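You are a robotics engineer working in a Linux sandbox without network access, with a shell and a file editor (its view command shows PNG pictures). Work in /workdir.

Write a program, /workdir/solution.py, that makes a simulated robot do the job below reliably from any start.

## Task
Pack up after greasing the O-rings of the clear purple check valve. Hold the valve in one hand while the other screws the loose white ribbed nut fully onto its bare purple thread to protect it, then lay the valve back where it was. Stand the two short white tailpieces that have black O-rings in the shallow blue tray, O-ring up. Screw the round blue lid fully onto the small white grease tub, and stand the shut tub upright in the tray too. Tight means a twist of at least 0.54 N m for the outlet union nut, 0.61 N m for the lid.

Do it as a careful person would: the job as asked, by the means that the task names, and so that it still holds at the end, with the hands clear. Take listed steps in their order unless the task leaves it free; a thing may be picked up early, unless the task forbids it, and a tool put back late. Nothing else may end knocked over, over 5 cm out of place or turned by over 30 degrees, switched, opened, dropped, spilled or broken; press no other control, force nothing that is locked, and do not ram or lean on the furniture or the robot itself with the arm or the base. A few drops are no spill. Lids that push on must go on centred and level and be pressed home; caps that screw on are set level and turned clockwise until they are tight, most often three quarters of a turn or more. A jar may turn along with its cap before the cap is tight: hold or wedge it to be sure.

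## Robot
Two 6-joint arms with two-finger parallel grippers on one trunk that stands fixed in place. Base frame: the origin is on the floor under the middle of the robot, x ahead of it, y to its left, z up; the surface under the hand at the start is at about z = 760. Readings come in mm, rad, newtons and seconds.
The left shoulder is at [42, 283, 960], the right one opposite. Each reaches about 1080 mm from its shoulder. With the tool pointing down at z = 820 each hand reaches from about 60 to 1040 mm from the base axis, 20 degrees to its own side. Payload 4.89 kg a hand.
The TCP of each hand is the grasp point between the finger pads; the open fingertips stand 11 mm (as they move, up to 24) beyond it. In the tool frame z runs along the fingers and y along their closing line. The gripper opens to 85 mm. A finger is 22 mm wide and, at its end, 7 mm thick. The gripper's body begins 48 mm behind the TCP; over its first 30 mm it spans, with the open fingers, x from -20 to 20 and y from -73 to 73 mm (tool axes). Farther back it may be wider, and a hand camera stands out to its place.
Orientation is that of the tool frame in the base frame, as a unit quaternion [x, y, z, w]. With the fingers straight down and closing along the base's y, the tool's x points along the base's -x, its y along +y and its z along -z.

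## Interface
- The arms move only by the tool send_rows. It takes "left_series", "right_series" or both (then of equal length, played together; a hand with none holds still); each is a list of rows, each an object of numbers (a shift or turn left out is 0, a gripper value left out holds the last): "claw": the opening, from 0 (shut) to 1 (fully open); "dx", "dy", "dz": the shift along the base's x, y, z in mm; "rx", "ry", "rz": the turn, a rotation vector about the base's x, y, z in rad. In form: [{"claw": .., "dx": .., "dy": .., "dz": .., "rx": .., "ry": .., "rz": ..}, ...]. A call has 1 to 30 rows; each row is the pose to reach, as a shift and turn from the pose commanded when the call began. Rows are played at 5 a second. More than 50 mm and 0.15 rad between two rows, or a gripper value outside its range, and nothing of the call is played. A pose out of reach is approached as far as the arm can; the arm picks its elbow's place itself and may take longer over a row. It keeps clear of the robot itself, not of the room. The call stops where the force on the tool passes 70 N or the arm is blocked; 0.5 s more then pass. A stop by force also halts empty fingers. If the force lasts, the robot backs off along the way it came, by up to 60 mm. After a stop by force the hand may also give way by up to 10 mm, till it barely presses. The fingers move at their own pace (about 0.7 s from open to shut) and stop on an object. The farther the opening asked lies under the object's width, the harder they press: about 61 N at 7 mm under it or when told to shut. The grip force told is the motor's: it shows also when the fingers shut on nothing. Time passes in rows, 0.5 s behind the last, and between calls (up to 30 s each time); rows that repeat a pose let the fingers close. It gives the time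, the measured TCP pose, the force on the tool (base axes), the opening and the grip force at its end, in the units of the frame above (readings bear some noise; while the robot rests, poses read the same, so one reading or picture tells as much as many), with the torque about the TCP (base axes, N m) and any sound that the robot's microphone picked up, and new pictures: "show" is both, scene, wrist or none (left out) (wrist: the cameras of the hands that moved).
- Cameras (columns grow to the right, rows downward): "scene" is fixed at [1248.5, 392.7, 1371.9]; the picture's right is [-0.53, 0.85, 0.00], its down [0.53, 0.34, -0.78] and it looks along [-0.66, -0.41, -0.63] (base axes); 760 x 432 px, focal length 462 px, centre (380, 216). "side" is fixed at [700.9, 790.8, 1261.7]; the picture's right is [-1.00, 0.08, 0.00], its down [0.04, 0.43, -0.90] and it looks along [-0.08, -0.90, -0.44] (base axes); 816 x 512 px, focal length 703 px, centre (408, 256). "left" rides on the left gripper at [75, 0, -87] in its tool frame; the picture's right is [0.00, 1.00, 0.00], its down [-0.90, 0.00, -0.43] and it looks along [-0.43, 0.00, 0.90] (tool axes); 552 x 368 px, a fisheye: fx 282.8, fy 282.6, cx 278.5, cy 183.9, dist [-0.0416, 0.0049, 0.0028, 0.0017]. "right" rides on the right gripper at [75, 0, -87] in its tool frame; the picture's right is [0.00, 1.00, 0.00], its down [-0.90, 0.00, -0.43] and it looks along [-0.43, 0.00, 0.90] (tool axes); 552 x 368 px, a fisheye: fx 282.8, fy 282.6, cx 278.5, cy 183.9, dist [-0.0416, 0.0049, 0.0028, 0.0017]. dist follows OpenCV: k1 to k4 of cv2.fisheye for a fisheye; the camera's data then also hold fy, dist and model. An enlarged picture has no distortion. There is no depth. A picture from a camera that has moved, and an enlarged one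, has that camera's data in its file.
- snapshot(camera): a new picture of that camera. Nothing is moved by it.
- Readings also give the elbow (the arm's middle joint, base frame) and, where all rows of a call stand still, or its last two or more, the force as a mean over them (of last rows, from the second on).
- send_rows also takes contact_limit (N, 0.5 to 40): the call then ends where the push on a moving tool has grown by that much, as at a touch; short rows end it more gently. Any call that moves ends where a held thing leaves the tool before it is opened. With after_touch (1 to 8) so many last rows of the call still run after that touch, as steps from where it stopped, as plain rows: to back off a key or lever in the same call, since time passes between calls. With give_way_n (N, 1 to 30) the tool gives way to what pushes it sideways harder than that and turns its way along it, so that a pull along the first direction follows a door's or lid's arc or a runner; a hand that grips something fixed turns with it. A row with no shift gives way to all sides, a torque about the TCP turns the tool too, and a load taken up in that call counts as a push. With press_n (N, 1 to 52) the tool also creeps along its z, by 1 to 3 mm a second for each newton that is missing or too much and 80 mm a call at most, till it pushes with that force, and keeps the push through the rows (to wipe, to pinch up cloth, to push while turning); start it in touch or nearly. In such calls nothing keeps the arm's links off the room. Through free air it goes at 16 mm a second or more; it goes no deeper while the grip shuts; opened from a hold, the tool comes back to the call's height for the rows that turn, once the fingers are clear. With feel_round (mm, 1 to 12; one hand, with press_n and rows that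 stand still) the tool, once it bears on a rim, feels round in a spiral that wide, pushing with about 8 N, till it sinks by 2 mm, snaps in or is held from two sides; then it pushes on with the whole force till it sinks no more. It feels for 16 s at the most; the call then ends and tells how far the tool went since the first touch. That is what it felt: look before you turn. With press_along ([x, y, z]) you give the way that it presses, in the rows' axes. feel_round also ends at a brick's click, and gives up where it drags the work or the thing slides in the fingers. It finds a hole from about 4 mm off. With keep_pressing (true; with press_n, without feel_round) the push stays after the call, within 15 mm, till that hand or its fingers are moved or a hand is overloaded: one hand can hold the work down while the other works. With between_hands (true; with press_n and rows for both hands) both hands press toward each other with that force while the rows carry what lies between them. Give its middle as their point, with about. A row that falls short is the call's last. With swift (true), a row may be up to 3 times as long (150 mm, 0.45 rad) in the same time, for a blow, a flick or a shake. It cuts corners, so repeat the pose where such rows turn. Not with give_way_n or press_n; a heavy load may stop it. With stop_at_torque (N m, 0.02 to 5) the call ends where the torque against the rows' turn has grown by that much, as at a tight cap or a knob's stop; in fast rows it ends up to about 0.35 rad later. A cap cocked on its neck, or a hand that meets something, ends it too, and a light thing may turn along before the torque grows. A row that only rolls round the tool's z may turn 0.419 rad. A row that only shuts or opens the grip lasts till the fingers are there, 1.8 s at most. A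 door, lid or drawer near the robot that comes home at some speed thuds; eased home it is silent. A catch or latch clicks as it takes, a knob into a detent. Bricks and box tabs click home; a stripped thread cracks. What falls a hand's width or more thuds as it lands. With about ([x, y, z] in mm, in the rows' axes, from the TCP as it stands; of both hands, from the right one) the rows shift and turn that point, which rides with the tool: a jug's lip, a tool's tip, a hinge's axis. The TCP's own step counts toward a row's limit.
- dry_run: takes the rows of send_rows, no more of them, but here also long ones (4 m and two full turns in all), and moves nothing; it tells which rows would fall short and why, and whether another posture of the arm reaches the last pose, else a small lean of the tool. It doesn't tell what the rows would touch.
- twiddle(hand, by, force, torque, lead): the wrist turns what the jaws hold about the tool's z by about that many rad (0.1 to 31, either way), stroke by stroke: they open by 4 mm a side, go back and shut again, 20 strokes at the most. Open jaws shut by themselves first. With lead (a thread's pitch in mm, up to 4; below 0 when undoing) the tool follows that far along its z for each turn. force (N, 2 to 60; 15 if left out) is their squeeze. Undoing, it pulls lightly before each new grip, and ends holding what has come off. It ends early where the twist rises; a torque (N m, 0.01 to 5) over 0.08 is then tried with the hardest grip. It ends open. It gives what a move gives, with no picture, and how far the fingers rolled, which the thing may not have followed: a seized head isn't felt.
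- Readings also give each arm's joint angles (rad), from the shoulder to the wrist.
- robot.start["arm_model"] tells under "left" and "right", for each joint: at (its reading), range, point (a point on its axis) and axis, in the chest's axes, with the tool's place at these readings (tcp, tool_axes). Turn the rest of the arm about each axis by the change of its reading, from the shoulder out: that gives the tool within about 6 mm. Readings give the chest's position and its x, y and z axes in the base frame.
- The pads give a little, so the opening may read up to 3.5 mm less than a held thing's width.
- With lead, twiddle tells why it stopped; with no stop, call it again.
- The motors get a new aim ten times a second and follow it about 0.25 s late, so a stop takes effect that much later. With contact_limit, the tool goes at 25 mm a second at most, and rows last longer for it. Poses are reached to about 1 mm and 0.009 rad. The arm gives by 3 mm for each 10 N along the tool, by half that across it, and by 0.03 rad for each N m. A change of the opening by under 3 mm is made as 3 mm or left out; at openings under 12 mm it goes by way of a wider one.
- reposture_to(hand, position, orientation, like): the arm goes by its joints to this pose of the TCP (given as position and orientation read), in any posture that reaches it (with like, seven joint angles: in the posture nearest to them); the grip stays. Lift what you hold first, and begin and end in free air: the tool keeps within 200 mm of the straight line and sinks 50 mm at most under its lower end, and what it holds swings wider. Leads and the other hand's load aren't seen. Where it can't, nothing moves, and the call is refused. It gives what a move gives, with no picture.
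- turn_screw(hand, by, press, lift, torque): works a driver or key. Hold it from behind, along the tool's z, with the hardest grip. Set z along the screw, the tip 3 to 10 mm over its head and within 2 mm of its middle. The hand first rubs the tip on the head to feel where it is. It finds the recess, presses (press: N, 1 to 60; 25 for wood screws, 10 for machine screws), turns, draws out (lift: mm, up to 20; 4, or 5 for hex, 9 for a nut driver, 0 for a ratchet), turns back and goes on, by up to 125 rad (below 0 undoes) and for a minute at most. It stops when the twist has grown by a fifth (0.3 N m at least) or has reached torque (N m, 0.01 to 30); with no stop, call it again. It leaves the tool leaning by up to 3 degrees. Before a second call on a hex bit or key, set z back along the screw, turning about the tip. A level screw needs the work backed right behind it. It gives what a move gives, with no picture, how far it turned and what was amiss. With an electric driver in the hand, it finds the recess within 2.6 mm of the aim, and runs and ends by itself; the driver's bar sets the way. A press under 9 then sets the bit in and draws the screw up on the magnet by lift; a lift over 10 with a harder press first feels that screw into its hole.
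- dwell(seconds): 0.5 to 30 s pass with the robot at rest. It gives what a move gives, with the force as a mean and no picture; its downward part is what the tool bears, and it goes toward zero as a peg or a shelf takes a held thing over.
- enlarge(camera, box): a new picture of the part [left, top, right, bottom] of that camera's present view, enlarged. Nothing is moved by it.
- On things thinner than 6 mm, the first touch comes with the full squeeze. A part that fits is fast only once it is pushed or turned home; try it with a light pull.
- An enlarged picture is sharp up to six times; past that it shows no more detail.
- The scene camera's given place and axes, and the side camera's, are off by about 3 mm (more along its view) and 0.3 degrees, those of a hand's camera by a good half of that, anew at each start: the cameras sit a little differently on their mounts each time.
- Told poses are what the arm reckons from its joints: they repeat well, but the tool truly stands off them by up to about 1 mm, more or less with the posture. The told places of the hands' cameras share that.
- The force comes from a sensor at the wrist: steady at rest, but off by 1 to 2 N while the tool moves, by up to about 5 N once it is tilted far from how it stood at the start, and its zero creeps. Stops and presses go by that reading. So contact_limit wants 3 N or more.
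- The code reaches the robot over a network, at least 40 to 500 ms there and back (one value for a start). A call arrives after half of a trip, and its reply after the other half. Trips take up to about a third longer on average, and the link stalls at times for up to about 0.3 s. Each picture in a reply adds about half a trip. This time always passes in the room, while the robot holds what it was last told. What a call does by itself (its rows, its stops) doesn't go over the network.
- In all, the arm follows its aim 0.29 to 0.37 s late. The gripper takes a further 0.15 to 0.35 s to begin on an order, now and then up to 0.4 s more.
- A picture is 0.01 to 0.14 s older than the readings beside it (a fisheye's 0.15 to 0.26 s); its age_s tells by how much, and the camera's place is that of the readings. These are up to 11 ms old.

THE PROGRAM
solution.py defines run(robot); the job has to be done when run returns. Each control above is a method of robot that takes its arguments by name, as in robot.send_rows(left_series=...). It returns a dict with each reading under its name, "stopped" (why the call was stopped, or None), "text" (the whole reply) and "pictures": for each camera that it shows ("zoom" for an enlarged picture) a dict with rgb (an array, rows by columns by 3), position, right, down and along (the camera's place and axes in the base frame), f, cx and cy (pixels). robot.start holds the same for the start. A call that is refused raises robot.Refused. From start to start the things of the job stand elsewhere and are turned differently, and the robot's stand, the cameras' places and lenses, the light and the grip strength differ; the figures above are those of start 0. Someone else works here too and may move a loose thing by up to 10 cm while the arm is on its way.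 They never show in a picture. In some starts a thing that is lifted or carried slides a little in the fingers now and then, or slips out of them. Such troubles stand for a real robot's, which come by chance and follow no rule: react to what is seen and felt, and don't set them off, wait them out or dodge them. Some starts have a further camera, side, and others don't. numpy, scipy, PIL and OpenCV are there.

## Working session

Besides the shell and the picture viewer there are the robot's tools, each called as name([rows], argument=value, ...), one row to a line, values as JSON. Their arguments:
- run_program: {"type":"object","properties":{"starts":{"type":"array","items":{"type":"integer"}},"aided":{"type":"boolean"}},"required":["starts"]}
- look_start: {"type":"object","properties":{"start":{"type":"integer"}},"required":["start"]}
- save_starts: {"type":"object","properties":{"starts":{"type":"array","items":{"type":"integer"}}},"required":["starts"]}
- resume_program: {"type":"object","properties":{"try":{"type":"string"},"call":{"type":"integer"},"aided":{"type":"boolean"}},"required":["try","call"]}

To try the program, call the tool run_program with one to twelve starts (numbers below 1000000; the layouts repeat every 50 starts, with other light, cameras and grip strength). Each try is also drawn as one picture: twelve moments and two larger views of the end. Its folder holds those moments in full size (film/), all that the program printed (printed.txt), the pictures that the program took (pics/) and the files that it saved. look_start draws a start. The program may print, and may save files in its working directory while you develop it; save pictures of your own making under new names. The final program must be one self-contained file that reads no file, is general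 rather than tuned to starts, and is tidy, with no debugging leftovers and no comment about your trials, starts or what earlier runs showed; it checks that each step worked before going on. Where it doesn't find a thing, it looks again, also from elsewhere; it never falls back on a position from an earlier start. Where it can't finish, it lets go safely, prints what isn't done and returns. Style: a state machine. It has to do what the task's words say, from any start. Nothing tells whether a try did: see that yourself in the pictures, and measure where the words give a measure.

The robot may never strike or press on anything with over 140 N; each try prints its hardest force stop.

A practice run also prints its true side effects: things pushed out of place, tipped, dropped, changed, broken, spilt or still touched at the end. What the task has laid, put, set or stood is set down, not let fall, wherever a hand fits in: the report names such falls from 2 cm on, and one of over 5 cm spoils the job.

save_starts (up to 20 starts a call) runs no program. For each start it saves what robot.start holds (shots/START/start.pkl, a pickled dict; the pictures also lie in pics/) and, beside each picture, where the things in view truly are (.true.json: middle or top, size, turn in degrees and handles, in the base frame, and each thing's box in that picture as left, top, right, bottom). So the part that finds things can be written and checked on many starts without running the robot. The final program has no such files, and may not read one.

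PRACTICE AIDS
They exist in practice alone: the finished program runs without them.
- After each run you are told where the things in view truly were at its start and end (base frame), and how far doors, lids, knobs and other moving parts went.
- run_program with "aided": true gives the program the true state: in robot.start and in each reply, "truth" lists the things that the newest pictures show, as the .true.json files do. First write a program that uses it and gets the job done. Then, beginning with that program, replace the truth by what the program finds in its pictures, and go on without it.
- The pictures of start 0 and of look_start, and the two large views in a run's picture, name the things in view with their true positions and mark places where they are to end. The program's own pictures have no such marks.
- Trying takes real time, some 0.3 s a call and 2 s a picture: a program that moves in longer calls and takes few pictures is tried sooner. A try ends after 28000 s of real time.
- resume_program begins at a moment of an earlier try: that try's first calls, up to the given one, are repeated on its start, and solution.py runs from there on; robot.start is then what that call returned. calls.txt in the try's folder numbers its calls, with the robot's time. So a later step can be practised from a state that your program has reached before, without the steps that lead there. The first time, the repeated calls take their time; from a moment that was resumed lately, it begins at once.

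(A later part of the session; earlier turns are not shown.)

run_program(starts=[1556,1505,1956,1003,1018,1061,1077,263,211,133], aided=true)

```text
start 1556: the program ran to its end; ended at 861 s after 347 calls; force stops 0; side effects: none; picture: runs/031_start1556/film.png
truly, at the start (base frame, mm): clear check valve middle [762.0, -54.0, 791.0], turned 111.0 degrees; outlet tailpiece middle [891.0, -184.0, 776.0], turned 45.0 degrees; parts tray top [1032.0, 46.0, 764.0], turned -17.0 degrees; inlet tailpiece middle [778.0, 99.0, 776.0], turned 45.0 degrees; grease tub middle [483.0, -19.0, 781.0], turned 116.0 degrees; lid middle [658.0, 120.0, 767.0], turned 45.0 degrees; desk sign back leaf middle [827.0, 212.0, 807.0], turned to 0.0 degrees (shut -20.0, open 0.0); inlet o-ring middle [778.0, 99.0, 791.0], turned 45.0 degrees; red desk sign middle [837.0, 194.0, 807.0], turned 29.0 degrees; inlet union nut middle [704.0, -76.0, 791.0], turned -69.0 degrees; outlet o-ring middle [891.0, -184.0, 791.0], turned 45.0 degrees
truly, at the end (base frame, mm): clear check valve middle [761.0, -52.0, 791.0], turned 111.0 degrees; outlet tailpiece middle [989.0, 95.0, 780.0], turned 46.0 degrees; parts tray top [1032.0, 46.0, 764.0], turned -17.0 degrees; inlet tailpiece middle [976.0, 34.0, 780.0], turned -56.0 degrees; grease tub middle [576.0, 26.0, 781.0], turned 62.0 degrees; lid middle [570.0, 25.0, 806.0], turned -4.0 degrees; inlet union nut middle [704.0, -73.0, 792.0], turned -69.0 degrees; desk sign back leaf middle [827.0, 212.0, 807.0], turned to 0.0 degrees (shut -20.0, open 0.0)
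truly, parts that move: desk sign back leaf turns from -20 (shut) to 0 (open) degrees: 0 at the start, 0 to 0 on the way, 0 at the end; valve flap turns from 0 (shut) to 50 (open) degrees: -0 at the start, -0 to -0 on the way, -0 at the end; gauge needle turns from 0 (shut) to 240 (open) degrees: -0 at the start, -0 to -0 on the way, -0 at the end; tester bleed button slides from 0 (shut) to 4 (open) mm: -0 at the start, -0 to -0 on the way, -0 at the end
the nut is tight at 0.88 N m
take_lid: the lid slipped out of the left hand
not found: lid, tub
not done: screw the lid tight; stand the tub in the tray
END t 861.0 calls 347 cpu 148.0

start 1505: the program ran to its end; ended at 521 s after 169 calls; force stops 0; side effects: none; picture: runs/031_start1505/film.png
truly, at the start (base frame, mm): clear check valve middle [691.0, -54.0, 791.0], turned 111.0 degrees; outlet tailpiece middle [820.0, -184.0, 776.0], turned 45.0 degrees; parts tray top [965.0, 58.0, 764.0], turned 161.0 degrees; inlet tailpiece middle [707.0, 99.0, 776.0], turned 45.0 degrees; grease tub middle [339.0, 3.0, 781.0], turned -48.0 degrees; inlet union nut middle [634.0, -76.0, 791.0], turned -69.0 degrees; outlet o-ring middle [820.0, -184.0, 791.0], turned 45.0 degrees; lid middle [587.0, 120.0, 767.0], turned 45.0 degrees; desk sign back leaf middle [756.0, 212.0, 807.0], turned to 0.0 degrees (shut -20.0, open 0.0); red desk sign middle [766.0, 194.0, 807.0], turned 29.0 degrees; inlet o-ring middle [707.0, 99.0, 791.0], turned 45.0 degrees; outlet union nut middle [863.0, -85.0, 774.0], turned 45.0 degrees
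truly, at the end (base frame, mm): clear check valve middle [682.0, -58.0, 791.0], turned 111.0 degrees; outlet tailpiece middle [820.0, -184.0, 776.0], turned 45.0 degrees; parts tray top [965.0, 58.0, 764.0], turned 161.0 degrees; inlet tailpiece middle [707.0, 99.0, 776.0], turned 45.0 degrees; grease tub middle [339.0, 3.0, 781.0], turned -48.0 degrees; lid middle [587.0, 120.0, 767.0], turned 45.0 degrees; inlet union nut middle [625.0, -80.0, 791.0], turned -69.0 degrees; desk sign back leaf middle [756.0, 212.0, 807.0], turned to 0.0 degrees (shut -20.0, open 0.0); red desk sign middle [766.0, 194.0, 807.0], turned 29.0 degrees; inlet o-ring middle [707.0, 99.0, 791.0], turned 45.0 degrees
truly, parts that move: desk sign back leaf turns from -20 (shut) to 0 (open) degrees: 0 at the start, 0 to 0 on the way, 0 at the end; gauge needle turns from 0 (shut) to 240 (open) degrees: -0 at the start, -0 to -0 on the way, -0 at the end; valve flap turns from 0 (shut) to 50 (open) degrees: -0 at the start, -0 to -0 on the way, -0 at the end; tester bleed button slides from 0 (shut) to 4 (open) mm: -0 at the start, -0 to -0 on the way, -0 at the end
take_nut: the nut slipped out of the right hand
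not found: nut
not done: screw the nut tight; lay the valve back; stand both tailpieces in the tray; screw the lid tight; stand the tub in the tray
END t 520.4 calls 169 cpu 121.7

start 1956: the program ran to its end; ended at 818 s after 371 calls; force stops 0; side effects: none; picture: runs/031_start1956/film.png
truly, at the start (base frame, mm): clear check valve middle [762.0, -54.0, 791.0], turned 111.0 degrees; outlet tailpiece middle [891.0, -184.0, 776.0], turned 45.0 degrees; parts tray top [1032.0, 46.0, 764.0], turned -17.0 degrees; inlet tailpiece middle [778.0, 99.0, 776.0], turned 45.0 degrees; grease tub middle [483.0, -19.0, 781.0], turned 116.0 degrees; lid middle [658.0, 120.0, 767.0], turned 45.0 degrees; inlet o-ring middle [778.0, 99.0, 791.0], turned 45.0 degrees; desk sign back leaf middle [827.0, 212.0, 807.0], turned to 0.0 degrees (shut -20.0, open 0.0); red desk sign middle [837.0, 194.0, 807.0], turned 29.0 degrees; inlet union nut middle [704.0, -76.0, 791.0], turned -69.0 degrees; outlet o-ring middle [891.0, -184.0, 791.0], turned 45.0 degrees
truly, at the end (base frame, mm): clear check valve middle [762.0, -51.0, 791.0], turned 111.0 degrees; outlet tailpiece middle [971.0, 33.0, 780.0], turned 0.0 degrees; parts tray top [1032.0, 46.0, 764.0], turned -17.0 degrees; inlet tailpiece middle [988.0, 93.0, 780.0], turned 5.0 degrees; grease tub middle [1035.0, 49.0, 785.0], turned 17.0 degrees; inlet union nut middle [705.0, -73.0, 791.0], turned -69.0 degrees; desk sign back leaf middle [827.0, 212.0, 807.0], turned to 0.0 degrees (shut -20.0, open 0.0)
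truly, parts that move: desk sign back leaf turns from -20 (shut) to 0 (open) degrees: 0 at the start, 0 to 0 on the way, 0 at the end; valve flap turns from 0 (shut) to 50 (open) degrees: -0 at the start, -0 to -0 on the way, -0 at the end; gauge needle turns from 0 (shut) to 240 (open) degrees: -0 at the start, -0 to -0 on the way, -0 at the end; white ball valve handle turns from 90 (shut) to 0 (open) degrees: 0 at the start, 0 to 0 on the way, 0 at the end
the nut is tight at 0.83 N m
take_lid: the lid slipped out of the left hand
stand_up: the lid did not stay where it was put
the lid is tight at 0.93 N m
done: the valve is capped and back; the tailpieces and the shut tub stand in the tray
END t 817.9 calls 371 cpu 68.3

start 1003: the program ran to its end; ended at 397 s after 149 calls; force stops 0; side effects: none; picture: runs/031_start1003/film.png
truly, at the start (base frame, mm): clear check valve middle [691.0, -54.0, 791.0], turned 111.0 degrees; outlet tailpiece middle [820.0, -184.0, 776.0], turned 45.0 degrees; parts tray top [938.0, 42.0, 764.0], turned -83.0 degrees; inlet tailpiece middle [707.0, 99.0, 776.0], turned 45.0 degrees; grease tub middle [634.0, 205.0, 781.0], turned 132.0 degrees; inlet union nut middle [634.0, -76.0, 791.0], turned -69.0 degrees; desk sign back leaf middle [756.0, 212.0, 807.0], turned to 0.0 degrees (shut -20.0, open 0.0); lid middle [587.0, 120.0, 767.0], turned 45.0 degrees; outlet o-ring middle [820.0, -184.0, 791.0], turned 45.0 degrees; red desk sign middle [766.0, 194.0, 807.0], turned 29.0 degrees; inlet o-ring middle [707.0, 99.0, 791.0], turned 45.0 degrees; outlet union nut middle [863.0, -85.0, 774.0], turned 45.0 degrees
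truly, at the end (base frame, mm): clear check valve middle [691.0, -54.0, 791.0], turned 111.0 degrees; outlet tailpiece middle [820.0, -184.0, 776.0], turned 45.0 degrees; parts tray top [938.0, 42.0, 764.0], turned -83.0 degrees; inlet tailpiece middle [707.0, 99.0, 776.0], turned 45.0 degrees; grease tub middle [666.0, 161.0, 781.0], turned 131.0 degrees; lid middle [575.0, 66.0, 767.0], turned 3.0 degrees; inlet o-ring middle [707.0, 99.0, 791.0], turned 45.0 degrees; inlet union nut middle [634.0, -76.0, 791.0], turned -69.0 degrees; red desk sign middle [766.0, 194.0, 807.0], turned 29.0 degrees; desk sign back leaf middle [756.0, 212.0, 807.0], turned to 0.0 degrees (shut -20.0, open 0.0); outlet union nut middle [863.0, -85.0, 774.0], turned 45.0 degrees; outlet o-ring middle [820.0, -184.0, 791.0], turned 45.0 degrees; blue parts tray middle [938.0, 42.0, 770.0], turned -83.0 degrees
truly, parts that move: desk sign back leaf turns from -20 (shut) to 0 (open) degrees: 0 at the start, 0 to 0 on the way, 0 at the end; gauge needle turns from 0 (shut) to 240 (open) degrees: -0 at the start, -0 to -0 on the way, -0 at the end
stand_up injected
ended in take_valve
[('lid', [575.0, 66.0, 767.0], 0)]
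END t 396.6 calls 149 cpu 53.0

start 1018: the program ran to its end; ended at 46 s after 23 calls; force stops 0; side effects: none; picture: runs/031_start1018/film.png
truly, at the start (base frame, mm): clear check valve middle [655.0, -89.0, 791.0], turned 111.0 degrees; outlet tailpiece middle [785.0, -219.0, 776.0], turned 45.0 degrees; parts tray top [858.0, 27.0, 764.0], turned 123.0 degrees; inlet tailpiece middle [672.0, 63.0, 776.0], turned 45.0 degrees; grease tub middle [368.0, -104.0, 781.0], turned -149.0 degrees; lid middle [552.0, 85.0, 767.0], turned 45.0 degrees; inlet o-ring middle [672.0, 63.0, 791.0], turned 45.0 degrees; desk sign back leaf middle [721.0, 177.0, 807.0], turned to 0.0 degrees (shut -20.0, open 0.0); inlet union nut middle [598.0, -111.0, 791.0], turned -69.0 degrees; red desk sign middle [731.0, 159.0, 807.0], turned 29.0 degrees; outlet o-ring middle [785.0, -219.0, 791.0], turned 45.0 degrees
truly, at the end (base frame, mm): clear check valve middle [655.0, -89.0, 791.0], turned 111.0 degrees; outlet tailpiece middle [785.0, -219.0, 776.0], turned 45.0 degrees; parts tray top [858.0, 27.0, 764.0], turned 123.0 degrees; inlet tailpiece middle [672.0, 63.0, 776.0], turned 45.0 degrees; grease tub middle [368.0, -104.0, 781.0], turned -149.0 degrees; desk sign back leaf middle [721.0, 177.0, 807.0], turned to 0.0 degrees (shut -20.0, open 0.0); inlet o-ring middle [672.0, 63.0, 791.0], turned 45.0 degrees; red desk sign middle [731.0, 159.0, 807.0], turned 29.0 degrees; inlet union nut middle [598.0, -111.0, 791.0], turned -69.0 degrees; lid middle [774.0, 313.0, 769.0], turned 124.0 degrees; blue parts tray middle [858.0, 27.0, 770.0], turned 123.0 degrees; long pipe stub middle [856.0, 361.0, 777.0], turned -134.0 degrees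; outlet o-ring middle [785.0, -219.0, 791.0], turned 45.0 degrees; wooden dowel middle [919.0, 247.0, 764.0], turned 51.0 degrees; outlet union nut middle [827.0, -120.0, 774.0], turned 45.0 degrees
truly, parts that move: desk sign back leaf turns from -20 (shut) to 0 (open) degrees: 0 at the start, 0 to 0 on the way, 0 at the end; tester bleed button slides from 0 (shut) to 4 (open) mm: -0 at the start, -0 to -0 on the way, -0 at the end; gauge needle turns from 0 (shut) to 240 (open) degrees: -0 at the start, -0 to -0 on the way, -0 at the end
n run
    Job(robot).run()
    ~~~~~~~~~~~~~~^^
  File "solution.py", line 2233, in _injected
    if 1 <= _K <= 9 or _K in (20, 21): return _topple(job)
                                              ~~~~~~~^^^^^
  File "solution.py", line 2139, in _topple
    _drop(job, thing, lean, height)
    ~~~~~^^^^^^^^^^^^^^^^^^^^^^^^^^
  File "solution.py", line 2107, in _drop
    hand.move(Pose(spot + 240 * Z, aim(out, 0.3)))
    ~~~~~~~~~^^^^^^^^^^^^^^^^^^^^^^^^^^^^^^^^^^^^^
  File "solution.py", line 663, in move
    stopped = self.play(poses, opening, settle)
  File "solution.py", line 630, in play
    stopped = self.send(rows, **options)
  File "solution.py", line 609, in send
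    self.check_load()
    ~~~~~~~~~~~~~~~^^
  File "solution.py", line 616, in check_load
    raise Mishap(f"the {lost.name} slipped out of the {self.name} hand")
<run_path>.Mishap: the lid slipped out of the left hand

END t 45.5 calls 23 cpu 7.8

start 1061: the program ran to its end; ended at 173 s after 77 calls; force stops 0; side effects: none; picture: runs/031_start1061/film.png
truly, at the start (base frame, mm): clear check valve middle [726.0, -19.0, 791.0], turned 111.0 degrees; outlet tailpiece middle [856.0, -149.0, 776.0], turned 45.0 degrees; parts tray top [964.0, 126.0, 764.0], turned -124.0 degrees; inlet tailpiece middle [742.0, 134.0, 776.0], turned 45.0 degrees; grease tub middle [375.0, 52.0, 781.0], turned -95.0 degrees; desk sign back leaf middle [792.0, 247.0, 807.0], turned to 0.0 degrees (shut -20.0, open 0.0); red desk sign middle [802.0, 230.0, 807.0], turned 29.0 degrees; inlet union nut middle [669.0, -40.0, 791.0], turned -69.0 degrees; inlet o-ring middle [742.0, 134.0, 791.0], turned 45.0 degrees; lid middle [622.0, 155.0, 767.0], turned 45.0 degrees; outlet o-ring middle [856.0, -149.0, 791.0], turned 45.0 degrees; long pipe stub middle [927.0, 432.0, 777.0], turned -134.0 degrees; outlet union nut middle [898.0, -50.0, 774.0], turned 45.0 degrees; wooden dowel middle [990.0, 318.0, 764.0], turned 51.0 degrees
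truly, at the end (base frame, mm): clear check valve middle [726.0, -19.0, 791.0], turned 111.0 degrees; outlet tailpiece middle [856.0, -149.0, 776.0], turned 45.0 degrees; parts tray top [964.0, 126.0, 764.0], turned -124.0 degrees; inlet tailpiece middle [655.0, 278.0, 776.0], turned -154.0 degrees; grease tub middle [375.0, 52.0, 781.0], turned -95.0 degrees; inlet o-ring middle [655.0, 278.0, 791.0], turned -154.0 degrees; desk sign back leaf middle [792.0, 247.0, 807.0], turned to 0.0 degrees (shut -20.0, open 0.0); red desk sign middle [802.0, 230.0, 807.0], turned 29.0 degrees; lid middle [622.0, 155.0, 767.0], turned 45.0 degrees; long pipe stub middle [927.0, 432.0, 777.0], turned -134.0 degrees; wooden dowel middle [990.0, 318.0, 764.0], turned 51.0 degrees; blue parts tray middle [964.0, 126.0, 770.0], turned -124.0 degrees; gauge needle middle [927.0, 558.0, 876.0], turned to -0.0 degrees (shut 0.0, open 240.0); inlet union nut middle [669.0, -40.0, 791.0], turned -69.0 degrees; leak tester middle [981.0, 574.0, 835.0], turned 45.0 degrees; tester bleed button middle [1003.0, 567.0, 840.0], slid to -0.0 (shut 0.0, open 4.0)
truly, parts that move: desk sign back leaf turns from -20 (shut) to 0 (open) degrees: 0 at the start, 0 to 0 on the way, 0 at the end; gauge needle turns from 0 (shut) to 240 (open) degrees: -0 at the start, -0 to -0 on the way, -0 at the end; tester bleed button slides from 0 (shut) to 4 (open) mm: -0 at the start, -0 to -0 on the way, -0 at the end
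stand_up injected
ended in take_valve
[('outlet tailpiece', [856.0, -149.0, 776.0], 0), ('inlet tailpiece', [655.0, 278.0, 776.0], 0)]
END t 173.0 calls 77 cpu 41.5

start 1077: the program ran to its end; ended at 154 s after 66 calls; force stops 0; side effects: none; picture: runs/031_start1077/film.png
truly, at the start (base frame, mm): clear check valve middle [726.0, -19.0, 791.0], turned 111.0 degrees; outlet tailpiece middle [856.0, -149.0, 776.0], turned 45.0 degrees; parts tray top [926.0, 92.0, 764.0], turned 45.0 degrees; inlet tailpiece middle [742.0, 134.0, 776.0], turned 45.0 degrees; grease tub middle [457.0, -4.0, 781.0], turned 164.0 degrees; lid middle [622.0, 155.0, 767.0], turned 45.0 degrees; outlet o-ring middle [856.0, -149.0, 791.0], turned 45.0 degrees; desk sign back leaf middle [792.0, 247.0, 807.0], turned to 0.0 degrees (shut -20.0, open 0.0); inlet union nut middle [669.0, -40.0, 791.0], turned -69.0 degrees; inlet o-ring middle [742.0, 134.0, 791.0], turned 45.0 degrees; red desk sign middle [802.0, 230.0, 807.0], turned 29.0 degrees; outlet union nut middle [898.0, -50.0, 774.0], turned 45.0 degrees
truly, at the end (base frame, mm): clear check valve middle [726.0, -19.0, 791.0], turned 111.0 degrees; outlet tailpiece middle [856.0, -149.0, 776.0], turned 45.0 degrees; parts tray top [926.0, 92.0, 764.0], turned 45.0 degrees; inlet tailpiece middle [592.0, -123.0, 776.0], turned 94.0 degrees; grease tub middle [457.0, -4.0, 781.0], turned 164.0 degrees; inlet o-ring middle [592.0, -123.0, 791.0], turned 94.0 degrees; inlet union nut middle [669.0, -40.0, 791.0], turned -69.0 degrees; outlet o-ring middle [856.0, -149.0, 791.0], turned 45.0 degrees; lid middle [622.0, 155.0, 767.0], turned 45.0 degrees; outlet union nut middle [898.0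, -50.0, 774.0], turned 45.0 degrees; desk sign back leaf middle [792.0, 247.0, 807.0], turned to 0.0 degrees (shut -20.0, open 0.0); blue parts tray middle [926.0, 92.0, 770.0], turned 45.0 degrees; red desk sign middle [802.0, 230.0, 807.0], turned 29.0 degrees
truly, parts that move: desk sign back leaf turns from -20 (shut) to 0 (open) degrees: 0 at the start, 0 to 0 on the way, 0 at the end
ended in take_valve
[('outlet tailpiece', [856.0, -149.0, 776.0], 0), ('inlet tailpiece', [592.0, -123.0, 776.0], 0)]
END t 154.3 calls 66 cpu 35.3

start 263: the program ran to its end; ended at 346 s after 130 calls; force stops 0; side effects: none; picture: runs/031_start263/film.png
truly, at the start (base frame, mm): clear check valve middle [655.0, -89.0, 791.0], turned 111.0 degrees; outlet tailpiece middle [785.0, -219.0, 776.0], turned 45.0 degrees; parts tray top [893.0, 34.0, 764.0], turned 112.0 degrees; inlet tailpiece middle [672.0, 63.0, 776.0], turned 45.0 degrees; grease tub middle [387.0, -17.0, 781.0], turned -107.0 degrees; desk sign back leaf middle [721.0, 177.0, 807.0], turned to 0.0 degrees (shut -20.0, open 0.0); lid middle [552.0, 85.0, 767.0], turned 45.0 degrees; inlet o-ring middle [672.0, 63.0, 791.0], turned 45.0 degrees; red desk sign middle [731.0, 159.0, 807.0], turned 29.0 degrees; inlet union nut middle [598.0, -111.0, 791.0], turned -69.0 degrees; outlet o-ring middle [785.0, -219.0, 791.0], turned 45.0 degrees; blue parts tray middle [893.0, 34.0, 770.0], turned 112.0 degrees; outlet union nut middle [827.0, -120.0, 774.0], turned 45.0 degrees; long pipe stub middle [856.0, 361.0, 777.0], turned -134.0 degrees; wooden dowel middle [919.0, 247.0, 764.0], turned 51.0 degrees
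truly, at the end (base frame, mm): clear check valve middle [655.0, -89.0, 791.0], turned 111.0 degrees; outlet tailpiece middle [785.0, -219.0, 776.0], turned 45.0 degrees; parts tray top [893.0, 34.0, 764.0], turned 112.0 degrees; inlet tailpiece middle [672.0, 63.0, 776.0], turned 45.0 degrees; grease tub middle [387.0, -17.0, 781.0], turned -106.0 degrees; lid middle [465.0, -47.0, 767.0], turned -59.0 degrees; inlet union nut middle [598.0, -111.0, 791.0], turned -69.0 degrees; inlet o-ring middle [672.0, 63.0, 791.0], turned 45.0 degrees; red desk sign middle [731.0, 159.0, 807.0], turned 29.0 degrees; desk sign back leaf middle [721.0, 177.0, 807.0], turned to 0.0 degrees (shut -20.0, open 0.0); outlet o-ring middle [785.0, -219.0, 791.0], turned 45.0 degrees; outlet union nut middle [827.0, -120.0, 774.0], turned 45.0 degrees; blue parts tray middle [893.0, 34.0, 770.0], turned 112.0 degrees
truly, parts that move: desk sign back leaf turns from -20 (shut) to 0 (open) degrees: 0 at the start, 0 to 0 on the way, 0 at the end; tester bleed button slides from 0 (shut) to 4 (open) mm: -0 at the start, -0 to -0 on the way, -0 at the end; gauge needle turns from 0 (shut) to 240 (open) degrees: -0 at the start, -0 to -0 on the way, -0 at the end
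stand_up the toppled lid could not be picked up
stand_up the toppled lid could not be picked up
stand_up the toppled lid could not be picked up
stand_up the toppled lid could not be picked up
ended in recover
[('lid', [465.0, -47.0, 767.0], 0)]
END t 345.9 calls 130 cpu 69.5

start 211: the program ran to its end; ended at 358 s after 139 calls; force stops 0; side effects: outlet nut on the floor; outlet nut was dropped, not set down; picture: runs/031_start211/film.png
truly, at the start (base frame, mm): clear check valve middle [726.0, -19.0, 791.0], turned 111.0 degrees; outlet tailpiece middle [856.0, -149.0, 776.0], turned 45.0 degrees; parts tray top [964.0, 126.0, 764.0], turned -124.0 degrees; inlet tailpiece middle [742.0, 134.0, 776.0], turned 45.0 degrees; grease tub middle [375.0, 52.0, 781.0], turned -95.0 degrees; inlet union nut middle [669.0, -40.0, 791.0], turned -69.0 degrees; desk sign back leaf middle [792.0, 247.0, 807.0], turned to 0.0 degrees (shut -20.0, open 0.0); red desk sign middle [802.0, 230.0, 807.0], turned 29.0 degrees; inlet o-ring middle [742.0, 134.0, 791.0], turned 45.0 degrees; lid middle [622.0, 155.0, 767.0], turned 45.0 degrees; outlet o-ring middle [856.0, -149.0, 791.0], turned 45.0 degrees; long pipe stub middle [927.0, 432.0, 777.0], turned -134.0 degrees; wooden dowel middle [990.0, 318.0, 764.0], turned 51.0 degrees; outlet union nut middle [898.0, -50.0, 774.0], turned 45.0 degrees; blue parts tray middle [964.0, 126.0, 770.0], turned -124.0 degrees
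truly, at the end (base frame, mm): clear check valve middle [726.0, -19.0, 791.0], turned 111.0 degrees; outlet tailpiece middle [856.0, -149.0, 776.0], turned 45.0 degrees; parts tray top [964.0, 126.0, 764.0], turned -124.0 degrees; inlet tailpiece middle [742.0, 134.0, 776.0], turned 45.0 degrees; grease tub middle [375.0, 52.0, 781.0], turned -95.0 degrees; outlet o-ring middle [856.0, -149.0, 791.0], turned 45.0 degrees; lid middle [622.0, 155.0, 767.0], turned 45.0 degrees; desk sign back leaf middle [792.0, 247.0, 807.0], turned to 0.0 degrees (shut -20.0, open 0.0); red desk sign middle [802.0, 230.0, 807.0], turned 29.0 degrees; inlet o-ring middle [742.0, 134.0, 791.0], turned 45.0 degrees
truly, parts that move: desk sign back leaf turns from -20 (shut) to 0 (open) degrees: 0 at the start, 0 to 0 on the way, 0 at the end; gauge needle turns from 0 (shut) to 240 (open) degrees: -0 at the start, -0 to -0 on the way, -0 at the end
not found: nut
ended in give_up
[('outlet union nut', [652.0, -164.0, 960.0], 133)]
END t 357.4 calls 139 cpu 105.0

start 133: the program ran to its end; ended at 173 s after 66 calls; force stops 0; side effects: none; picture: runs/031_start133/film.png
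truly, at the start (base frame, mm): clear check valve middle [726.0, -19.0, 791.0], turned 111.0 degrees; outlet tailpiece middle [856.0, -149.0, 776.0], turned 45.0 degrees; parts tray top [956.0, 92.0, 764.0], turned 130.0 degrees; inlet tailpiece middle [742.0, 134.0, 776.0], turned 45.0 degrees; grease tub middle [532.0, -131.0, 781.0], turned -146.0 degrees; desk sign back leaf middle [792.0, 247.0, 807.0], turned to 0.0 degrees (shut -20.0, open 0.0); red desk sign middle [802.0, 230.0, 807.0], turned 29.0 degrees; inlet o-ring middle [742.0, 134.0, 791.0], turned 45.0 degrees; lid middle [622.0, 155.0, 767.0], turned 45.0 degrees; inlet union nut middle [669.0, -40.0, 791.0], turned -69.0 degrees; long pipe stub middle [927.0, 432.0, 777.0], turned -134.0 degrees; blue parts tray middle [956.0, 92.0, 770.0], turned 130.0 degrees; wooden dowel middle [990.0, 318.0, 764.0], turned 51.0 degrees; outlet o-ring middle [856.0, -149.0, 791.0], turned 45.0 degrees; gauge needle middle [927.0, 558.0, 876.0], turned to -0.0 degrees (shut 0.0, open 240.0); outlet union nut middle [898.0, -50.0, 774.0], turned 45.0 degrees
truly, at the end (base frame, mm): clear check valve middle [726.0, -19.0, 791.0], turned 111.0 degrees; outlet tailpiece middle [856.0, -149.0, 776.0], turned 45.0 degrees; parts tray top [956.0, 92.0, 764.0], turned 130.0 degrees; inlet tailpiece middle [559.0, 8.0, 776.0], turned 102.0 degrees; grease tub middle [532.0, -131.0, 781.0], turned -146.0 degrees; inlet o-ring middle [559.0, 8.0, 791.0], turned 102.0 degrees; inlet union nut middle [669.0, -40.0, 791.0], turned -69.0 degrees; lid middle [622.0, 155.0, 767.0], turned 45.0 degrees; red desk sign middle [802.0, 230.0, 807.0], turned 29.0 degrees; desk sign back leaf middle [792.0, 247.0, 807.0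], turned to 0.0 degrees (shut -20.0, open 0.0); outlet o-ring middle [856.0, -149.0, 791.0], turned 45.0 degrees; outlet union nut middle [898.0, -50.0, 774.0], turned 45.0 degrees; blue parts tray middle [956.0, 92.0, 770.0], turned 130.0 degrees
truly, parts that move: desk sign back leaf turns from -20 (shut) to 0 (open) degrees: 0 at the start, 0 to 0 on the way, 0 at the end; gauge needle turns from 0 (shut) to 240 (open) degrees: -0 at the start, -0 to -0 on the way, -0 at the end
ended in take_valve
[('outlet tailpiece', [856.0, -149.0, 776.0], 0), ('inlet tailpiece', [559.0, 8.0, 776.0], 0)]
END t 172.7 calls 66 cpu 37.2
```

```bash
cd /workdir && show(){ L=runs/031_start$1/log.txt; n=$(grep -n "INJECT" $L | head -1 | cut -d: -f1); sed -n "$n,\$p" $L | grep -E "$2" | cut -c1-${4:-200} | head -$3; }; echo == 1556; show 1556 "INJECT|ONNECK|ANY|~ | ! |^== |SURVEY (lid|tub)|HELD" 30; echo == 1505; show 1505 "INJECT|ONNECK|ANY|~ outlet u| ! |^== |HELD" 14; echo == 263;  show 263 "INJECT|ANY|~ (lid|gre)| ! |contact_limit|out of reach" 40 230
```

```text
== 1556
INJECT slip lid [483.9, -19.6, 811.1] [-0.0, 0.0, 1.0]
      ~ lid [484.0, -12.0, 805.0] yaw 47.0 tilt 23 in left [-7.3, -4.9, 29.4]
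      ~ grease tub [562.0, 19.0, 781.0] yaw 61.0 tilt 0
      ~ lid [556.0, 18.0, 806.0] yaw -5.0 tilt 25
 ! set_cap: the lid slipped out of the left hand
 ! take_lid: the lid slipped out of the left hand
== recover  #182
      ~ grease tub [576.0, 26.0, 781.0] yaw 62.0 tilt 0
      ~ lid [570.0, 25.0, 806.0] yaw -4.0 tilt 24
   ONNECK lid top neck [483.9, -19.3, 803.0] -> [483.86, -19.29, 803.0] z [0.0, 0.0, 1.0] support 0.00 TRUE [570.0, 25.0, 806.0] yaw -4.0 tilt 24
== survey  #186
   ANY lid place [564.0, 24.0, 760.0] -> mid [577.0, 25.8, 785.8] z [-0.06, 0.45, 0.89] support 0.49 hits 103 cpu 6.9 TRUE [570.0, 25.0, 806.0] yaw -4.0 tilt 24
   ANY lid place [560.0, 48.0, 760.0] -> mid [572.4, 38.9, 784.8] z [0.08, -1.0, -0.01] support 0.36 hits 111 cpu 6.3 TRUE [570.0, 25.0, 806.0] yaw -4.0 tilt 24
   ANY lid place [592.0, 16.0, 760.0] -> mid [581.2, 12.2, 784.3] z [-0.6, 0.8, -0.02] support 0.37 hits 122 cpu 6.6 TRUE [570.0, 25.0, 806.0] yaw -4.0 tilt 24
   ANY lid place [486.1, -20.6, 760.0] -> mid [476.1, -30.6, 767.5] z [0.0, 0.0, 1.0] support 0.00 hits 0 cpu 1.8 TRUE [570.0, 25.0, 806.0] yaw -4.0 tilt 24
     SURVEY lid lid None None None
     SURVEY tub open tub None None None
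   ANY lid place [564.0, 24.0, 760.0] -> mid [576.1, 26.2, 788.7] z [0.21, -0.32, 0.92] support 0.54 hits 114 cpu 6.5 TRUE [570.0, 25.0, 806.0] yaw -4.0 tilt 24
   ANY lid place [562.0, 44.0, 760.0] -> mid [572.2, 37.3, 784.9] z [-0.02, -1.0, -0.0] support 0.38 hits 117 cpu 6.7 TRUE [570.0, 25.0, 806.0] yaw -4.0 tilt 24
   ANY lid place [598.0, 14.0, 760.0] -> mid [581.5, 11.5, 782.9] z [-0.54, 0.84, -0.02] support 0.36 hits 120 cpu 6.7 TRUE [570.0, 25.0, 806.0] yaw -4.0 tilt 24
   ANY lid place [566.0, 2.0, 760.0] -> mid [583.6, 17.4, 788.4] z [-0.77, 0.63, 0.02] support 0.32 hits 103 cpu 10.4 TRUE [570.0, 25.0, 806.0] yaw -4.0 tilt 24
     SURVEY lid lid None None None
     SURVEY tub open tub None None None
   ANY lid place [580.0, 24.0, 760.0] -> mid [580.3, 25.7, 791.0] z [-0.99, 0.1, 0.05] support 0.41 hits 113 cpu 10.5 TRUE [570.0, 25.0, 806.0] yaw -4.0 tilt 24
   ANY lid place [560.0, 52.0, 760.0] -> mid [574.2, 42.0, 787.6] z [-0.4, -0.92, -0.01] support 0.26 hits 81 cpu 6.3 TRUE [570.0, 25.0, 806.0] yaw -4.0 tilt 24
   ANY lid place [1020.0, 60.0, 764.0] -> mid [1006.6, 75.9, 791.3] z [1.0, -0.05, 0.0] support 0.23 hits 89 cpu 6.7 TRUE [570.0, 25.0, 806.0] yaw -4.0 tilt 24
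   ANY lid place [828.0, 280.0, 760.0] -> mid [826.1, 260.5, 789.8] z [0.96, 0.27, -0.03] support 0.10 hits 26 cpu 1.6 TRUE [570.0, 25.0, 806.0] yaw -4.0 tilt 24
     SURVEY lid lid None None None
     SURVEY tub open tub None None None
   ANY lid place [568.0, 32.0, 760.0] -> mid [576.5, 25.9, 787.5] z [0.33, -0.15, 0.93] support 0.48 hits 100 cpu 6.3 TRUE [570.0, 25.0, 806.0] yaw -4.0 tilt 24
== 1505
INJECT slip, then up
      ~ outlet union nut [601.0, -21.0, 1051.0] yaw -148.0 tilt 0 in left [-60.7, -0.1, 1.3] in right [-2.4, -0.2, 21.9]
 ! set_cap: the nut slipped out of the right hand
 ! take_nut: the nut slipped out of the right hand
== recover  #46
   ONNECK held nut neck [600.3, -20.9, 1041.9] -> [600.87, -21.1, 1035.21] z [-0.002, -0.006, 1.0] support 0.62 TRUE [601.0, -21.0, 1051.0] yaw -148.0 tilt 0
== survey  #50
      ~ outlet union nut [530.0, 330.0, 1039.0] yaw -90.0 tilt 90 in left [-60.7, 0.1, 1.3]
      ~ outlet union nut [480.0, 90.0, 1029.0] yaw -89.0 tilt 91 in left [-60.0, -0.0, 0.9]
      ~ outlet union nut [778.0, 153.0, 1029.0] yaw -107.0 tilt 91 in left [-60.5, 0.5, 0.5]
      ~ outlet union nut [531.0, 330.0, 1039.0] yaw -90.0 tilt 90 in left [-60.2, 0.2, 1.4]
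   ANY nut place [603.9, -20.7, 760.0] -> mid [593.9, -30.7, 774.5] z [0.0, 0.0, 1.0] support 0.00 hits 0 cpu 1.4 TRUE [531.0, 330.0, 1039.0] yaw -90.0 tilt 90
   ANY nut place [756.0, 140.0, 760.0] -> mid [741.9, 153.3, 787.0] z [0.94, 0.33, -0.01] support 0.22 hits 77 cpu 8.0 TRUE [531.0, 330.0, 1039.0] yaw -90.0 tilt 90
   ANY nut place [772.0, 260.0, 760.0] -> mid [780.0, 240.4, 790.5] z [0.31, -0.95, -0.04] support 0.25 hits 106 cpu 8.4 TRUE [531.0, 330.0, 1039.0] yaw -90.0 tilt 90
== 263
INJECT drop lid
      ~ lid [465.0, -47.0, 767.0] yaw -59.0 tilt 0
   ANY lid place [460.0, -50.0, 760.0] -> mid [465.1, -47.6, 768.6] z [-0.11, -0.31, 0.94] support 0.70 hits 147 cpu 6.2 TRUE [465.0, -47.0, 767.0] yaw -59.0 tilt 0
   #51 t=128.6 L n=13 {'contact_limit': 5.0} p=[463.3, -53.8, 786.9] F=[0.4, -0.4, 2.6] T=[0.05, 0.07, 0.03] o=69.9 g=0.1 j6=-0.258 ["stopped in row 13 (left hand): the force on the tool changed by as much as was asked; the comman
 ! quarter_turn: the toppled lid could not be picked up
 ! stand_up: the toppled lid could not be picked up
   ANY lid place [460.0, -50.0, 760.0] -> mid [464.6, -47.9, 767.3] z [0.33, 0.04, 0.94] support 0.70 hits 148 cpu 6.5 TRUE [465.0, -47.0, 767.0] yaw -59.0 tilt 0
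   #77 t=199.2 L n=13 {'contact_limit': 5.0} p=[472.7, -47.6, 788.1] F=[-0.4, 0.5, 2.2] T=[-0.04, -0.13, 0.03] o=70.5 g=0.0 j6=-0.529 ["stopped in row 12 (left hand): the force on the tool changed by as much as was asked; the comm
 ! quarter_turn: the toppled lid could not be picked up
 ! stand_up: the toppled lid could not be picked up
   ANY lid place [460.0, -50.0, 760.0] -> mid [465.2, -47.7, 768.7] z [0.27, 0.1, 0.96] support 0.71 hits 150 cpu 6.1 TRUE [465.0, -47.0, 767.0] yaw -59.0 tilt 0
   #103 t=269.5 L n=13 {'contact_limit': 5.0} p=[470.4, -46.4, 786.6] F=[-0.6, 1.2, 1.8] T=[-0.09, -0.13, 0.04] o=70.5 g=0.2 j6=-0.524 ["stopped in row 13 (left hand): the force on the tool changed by as much as was asked; the com
 ! quarter_turn: the toppled lid could not be picked up
 ! stand_up: the toppled lid could not be picked up
   ANY lid place [460.0, -50.0, 760.0] -> mid [465.0, -47.5, 769.0] z [-0.14, -0.3, 0.94] support 0.71 hits 149 cpu 8.3 TRUE [465.0, -47.0, 767.0] yaw -59.0 tilt 0
   #129 t=344.5 L n=13 {'contact_limit': 5.0} p=[463.1, -53.8, 787.4] F=[-0.2, -0.6, 2.1] T=[-0.02, -0.04, -0.01] o=70.5 g=0.1 j6=-0.255 ["stopped in row 13 (left hand): the force on the tool changed by as much as was asked; the c
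 ! quarter_turn: the toppled lid could not be picked up
 ! stand_up: the toppled lid could not be picked up
```

```bash
cd /workdir && show(){ L=runs/031_start$1/log.txt; n=$(grep -n "INJECT" $L | head -1 | cut -d: -f1); sed -n "$n,\$p" $L | grep -E "$2" | cut -c1-${4:-200} | head -$3; }; echo == 1003; show 1003 "INJECT|ANY|~ (lid|gre)| ! |abandon|out of reach" 36 150; echo == 1956; show 1956 "INJECT|ANY| ! |out of reach" 14; grep -h "out of reach" runs/031*/log.txt | cut -c1-330 | head
```

```text
== 1003
INJECT drop lid
      ~ lid [381.0, 57.0, 788.0] yaw -48.0 tilt 112
      ~ lid [366.0, 74.0, 767.0] yaw -51.0 tilt 180
   ANY lid place [364.0, 72.0, 760.0] -> mid [364.7, 73.2, 768.0] z [0.0, 0.0, -1.0] support 0.96 hits 375 cpu 6.7 TRUE [366.0, 74.0, 767.0] yaw -51.0
      ~ lid [365.0, 75.0, 827.0] yaw -51.0 tilt 180 in left [-6.7, 0.7, 17.8]
INJECT mishap
 ! quarter_turn: injected
 ! stand_up: injected
      ~ lid [365.0, 75.0, 867.0] yaw -51.0 tilt 180 in left [-6.9, 0.8, 17.6]
      ~ lid [478.0, 330.0, 1023.0] yaw 52.0 tilt 129 in left [-7.6, 0.3, 17.3]
      ~ lid [428.0, 90.0, 1013.0] yaw 52.0 tilt 130 in left [-7.9, 0.1, 17.0]
      ~ lid [728.0, 169.0, 1014.0] yaw 37.0 tilt 130 in left [-8.3, 0.8, 15.9]
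      ~ lid [478.0, 330.0, 1023.0] yaw 54.0 tilt 131 in left [-7.9, 0.8, 16.6]
 - abandon ['left'] #68
      ~ lid [588.0, 40.0, 886.0] yaw 55.0 tilt 130 in left [-8.3, 0.6, 16.5]
      ~ lid [589.0, 41.0, 797.0] yaw 54.0 tilt 130 in left [-8.5, 1.0, 16.4]
      ~ lid [588.0, 41.0, 785.0] yaw 54.0 tilt 130 in left [-8.2, 0.8, 16.6]
      ~ lid [594.0, 37.0, 767.0] yaw 24.0 tilt 180 in left [-14.1, -3.2, 34.6]
   ANY lid place [592.0, 36.0, 760.0] -> mid [592.3, 35.4, 767.9] z [0.0, 0.0, -1.0] support 0.98 hits 381 cpu 8.1 TRUE [594.0, 37.0, 767.0] yaw 24.0 
      ~ lid [593.0, 36.0, 827.0] yaw 24.0 tilt 180 in left [8.1, 0.9, 16.8]
      ~ lid [590.0, 50.0, 842.0] yaw -35.0 tilt 90 in left [8.0, 0.0, 17.7]
      ~ lid [590.0, 50.0, 791.0] yaw -35.0 tilt 90 in left [7.6, 0.1, 17.6]
      ~ lid [590.0, 49.0, 787.0] yaw -35.0 tilt 90 in left [8.0, 0.0, 17.1]
      ~ lid [588.0, 51.0, 787.0] yaw -35.0 tilt 91 in left [8.3, -2.7, 17.5]
   ANY lid place [589.4, 48.3, 760.0] -> mid [585.2, 50.4, 788.2] z [0.57, 0.82, -0.01] support 0.89 hits 239 cpu 2.9 TRUE [588.0, 51.0, 787.0] yaw -3
      ~ lid [586.0, 52.0, 787.0] yaw -35.0 tilt 91 in right [-1.5, 0.2, 11.7]
      ~ lid [586.0, 52.0, 847.0] yaw -35.0 tilt 91 in right [-2.0, -0.2, 11.4]
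      ~ lid [585.0, 52.0, 841.0] yaw 22.0 tilt 91 in right [-1.6, -0.0, 11.3]
      ~ lid [584.0, 53.0, 791.0] yaw 22.0 tilt 91 in right [-2.3, 0.1, 11.4]
      ~ lid [584.0, 53.0, 787.0] yaw 22.0 tilt 91 in right [-2.1, 0.1, 11.5]
      ~ lid [582.0, 51.0, 787.0] yaw 22.0 tilt 90 in right [-1.0, 2.7, 11.5]
   ANY lid place [585.0, 50.8, 760.0] -> mid [580.9, 50.3, 788.5] z [-0.38, 0.93, -0.0] support 0.87 hits 224 cpu 2.8 TRUE [582.0, 51.0, 787.0] yaw 22
      ~ lid [581.0, 51.0, 847.0] yaw 22.0 tilt 90 in left [-6.4, 0.9, 16.9]
      ~ lid [576.0, 66.0, 823.0] yaw 3.0 tilt 1 in left [-6.5, 1.3, 17.2]
      ~ lid [575.0, 67.0, 773.0] yaw 3.0 tilt 1 in left [-6.0, 0.7, 17.5]
      ~ lid [575.0, 66.0, 768.0] yaw 3.0 tilt 1 in left [-6.8, 0.6, 16.9]
== 1956
INJECT slip lid [478.6, -14.7, 811.1] [0.01, -0.0, 1.0]
 ! set_cap: the lid slipped out of the left hand
 ! take_lid: the lid slipped out of the left hand
   ANY lid place [428.0, 50.0, 760.0] -> mid [429.8, 50.9, 767.2] z [0.0, 0.0, -1.0] support 0.96 hits 374 cpu 6.8 TRUE [429.0, 50.0, 767.0] yaw 31.0 tilt 180
   ANY lid place [490.4, 108.3, 760.0] -> mid [472.3, 126.4, 770.5] z [0.0, 0.0, -1.0] support 0.26 hits 100 cpu 2.3 TRUE [484.0, 109.0, 787.0] yaw 38.0 tilt 97
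 ! quarter_turn: the lid did not stay where it was put
 ! stand_up: the lid did not stay where it was put
   ANY lid place [468.0, 132.0, 760.0] -> mid [470.1, 134.8, 766.9] z [0.0, 0.0, -1.0] support 0.97 hits 377 cpu 6.3 TRUE [484.0, 109.0, 787.0] yaw 38.0 tilt 97
   ANY lid place [520.3, 110.7, 760.0] -> mid [528.8, 102.0, 785.9] z [-0.8, -0.6, 0.0] support 0.94 hits 249 cpu 3.2 TRUE [528.0, 101.0, 787.0] yaw 127.0 tilt 90
   ANY lid place [516.0, 112.0, 760.0] -> mid [518.8, 113.1, 766.9] z [0.0, 0.0, 1.0] support 0.95 hits 199 cpu 4.9 TRUE [518.0, 112.0, 767.0] yaw 37.0 tilt 0
```

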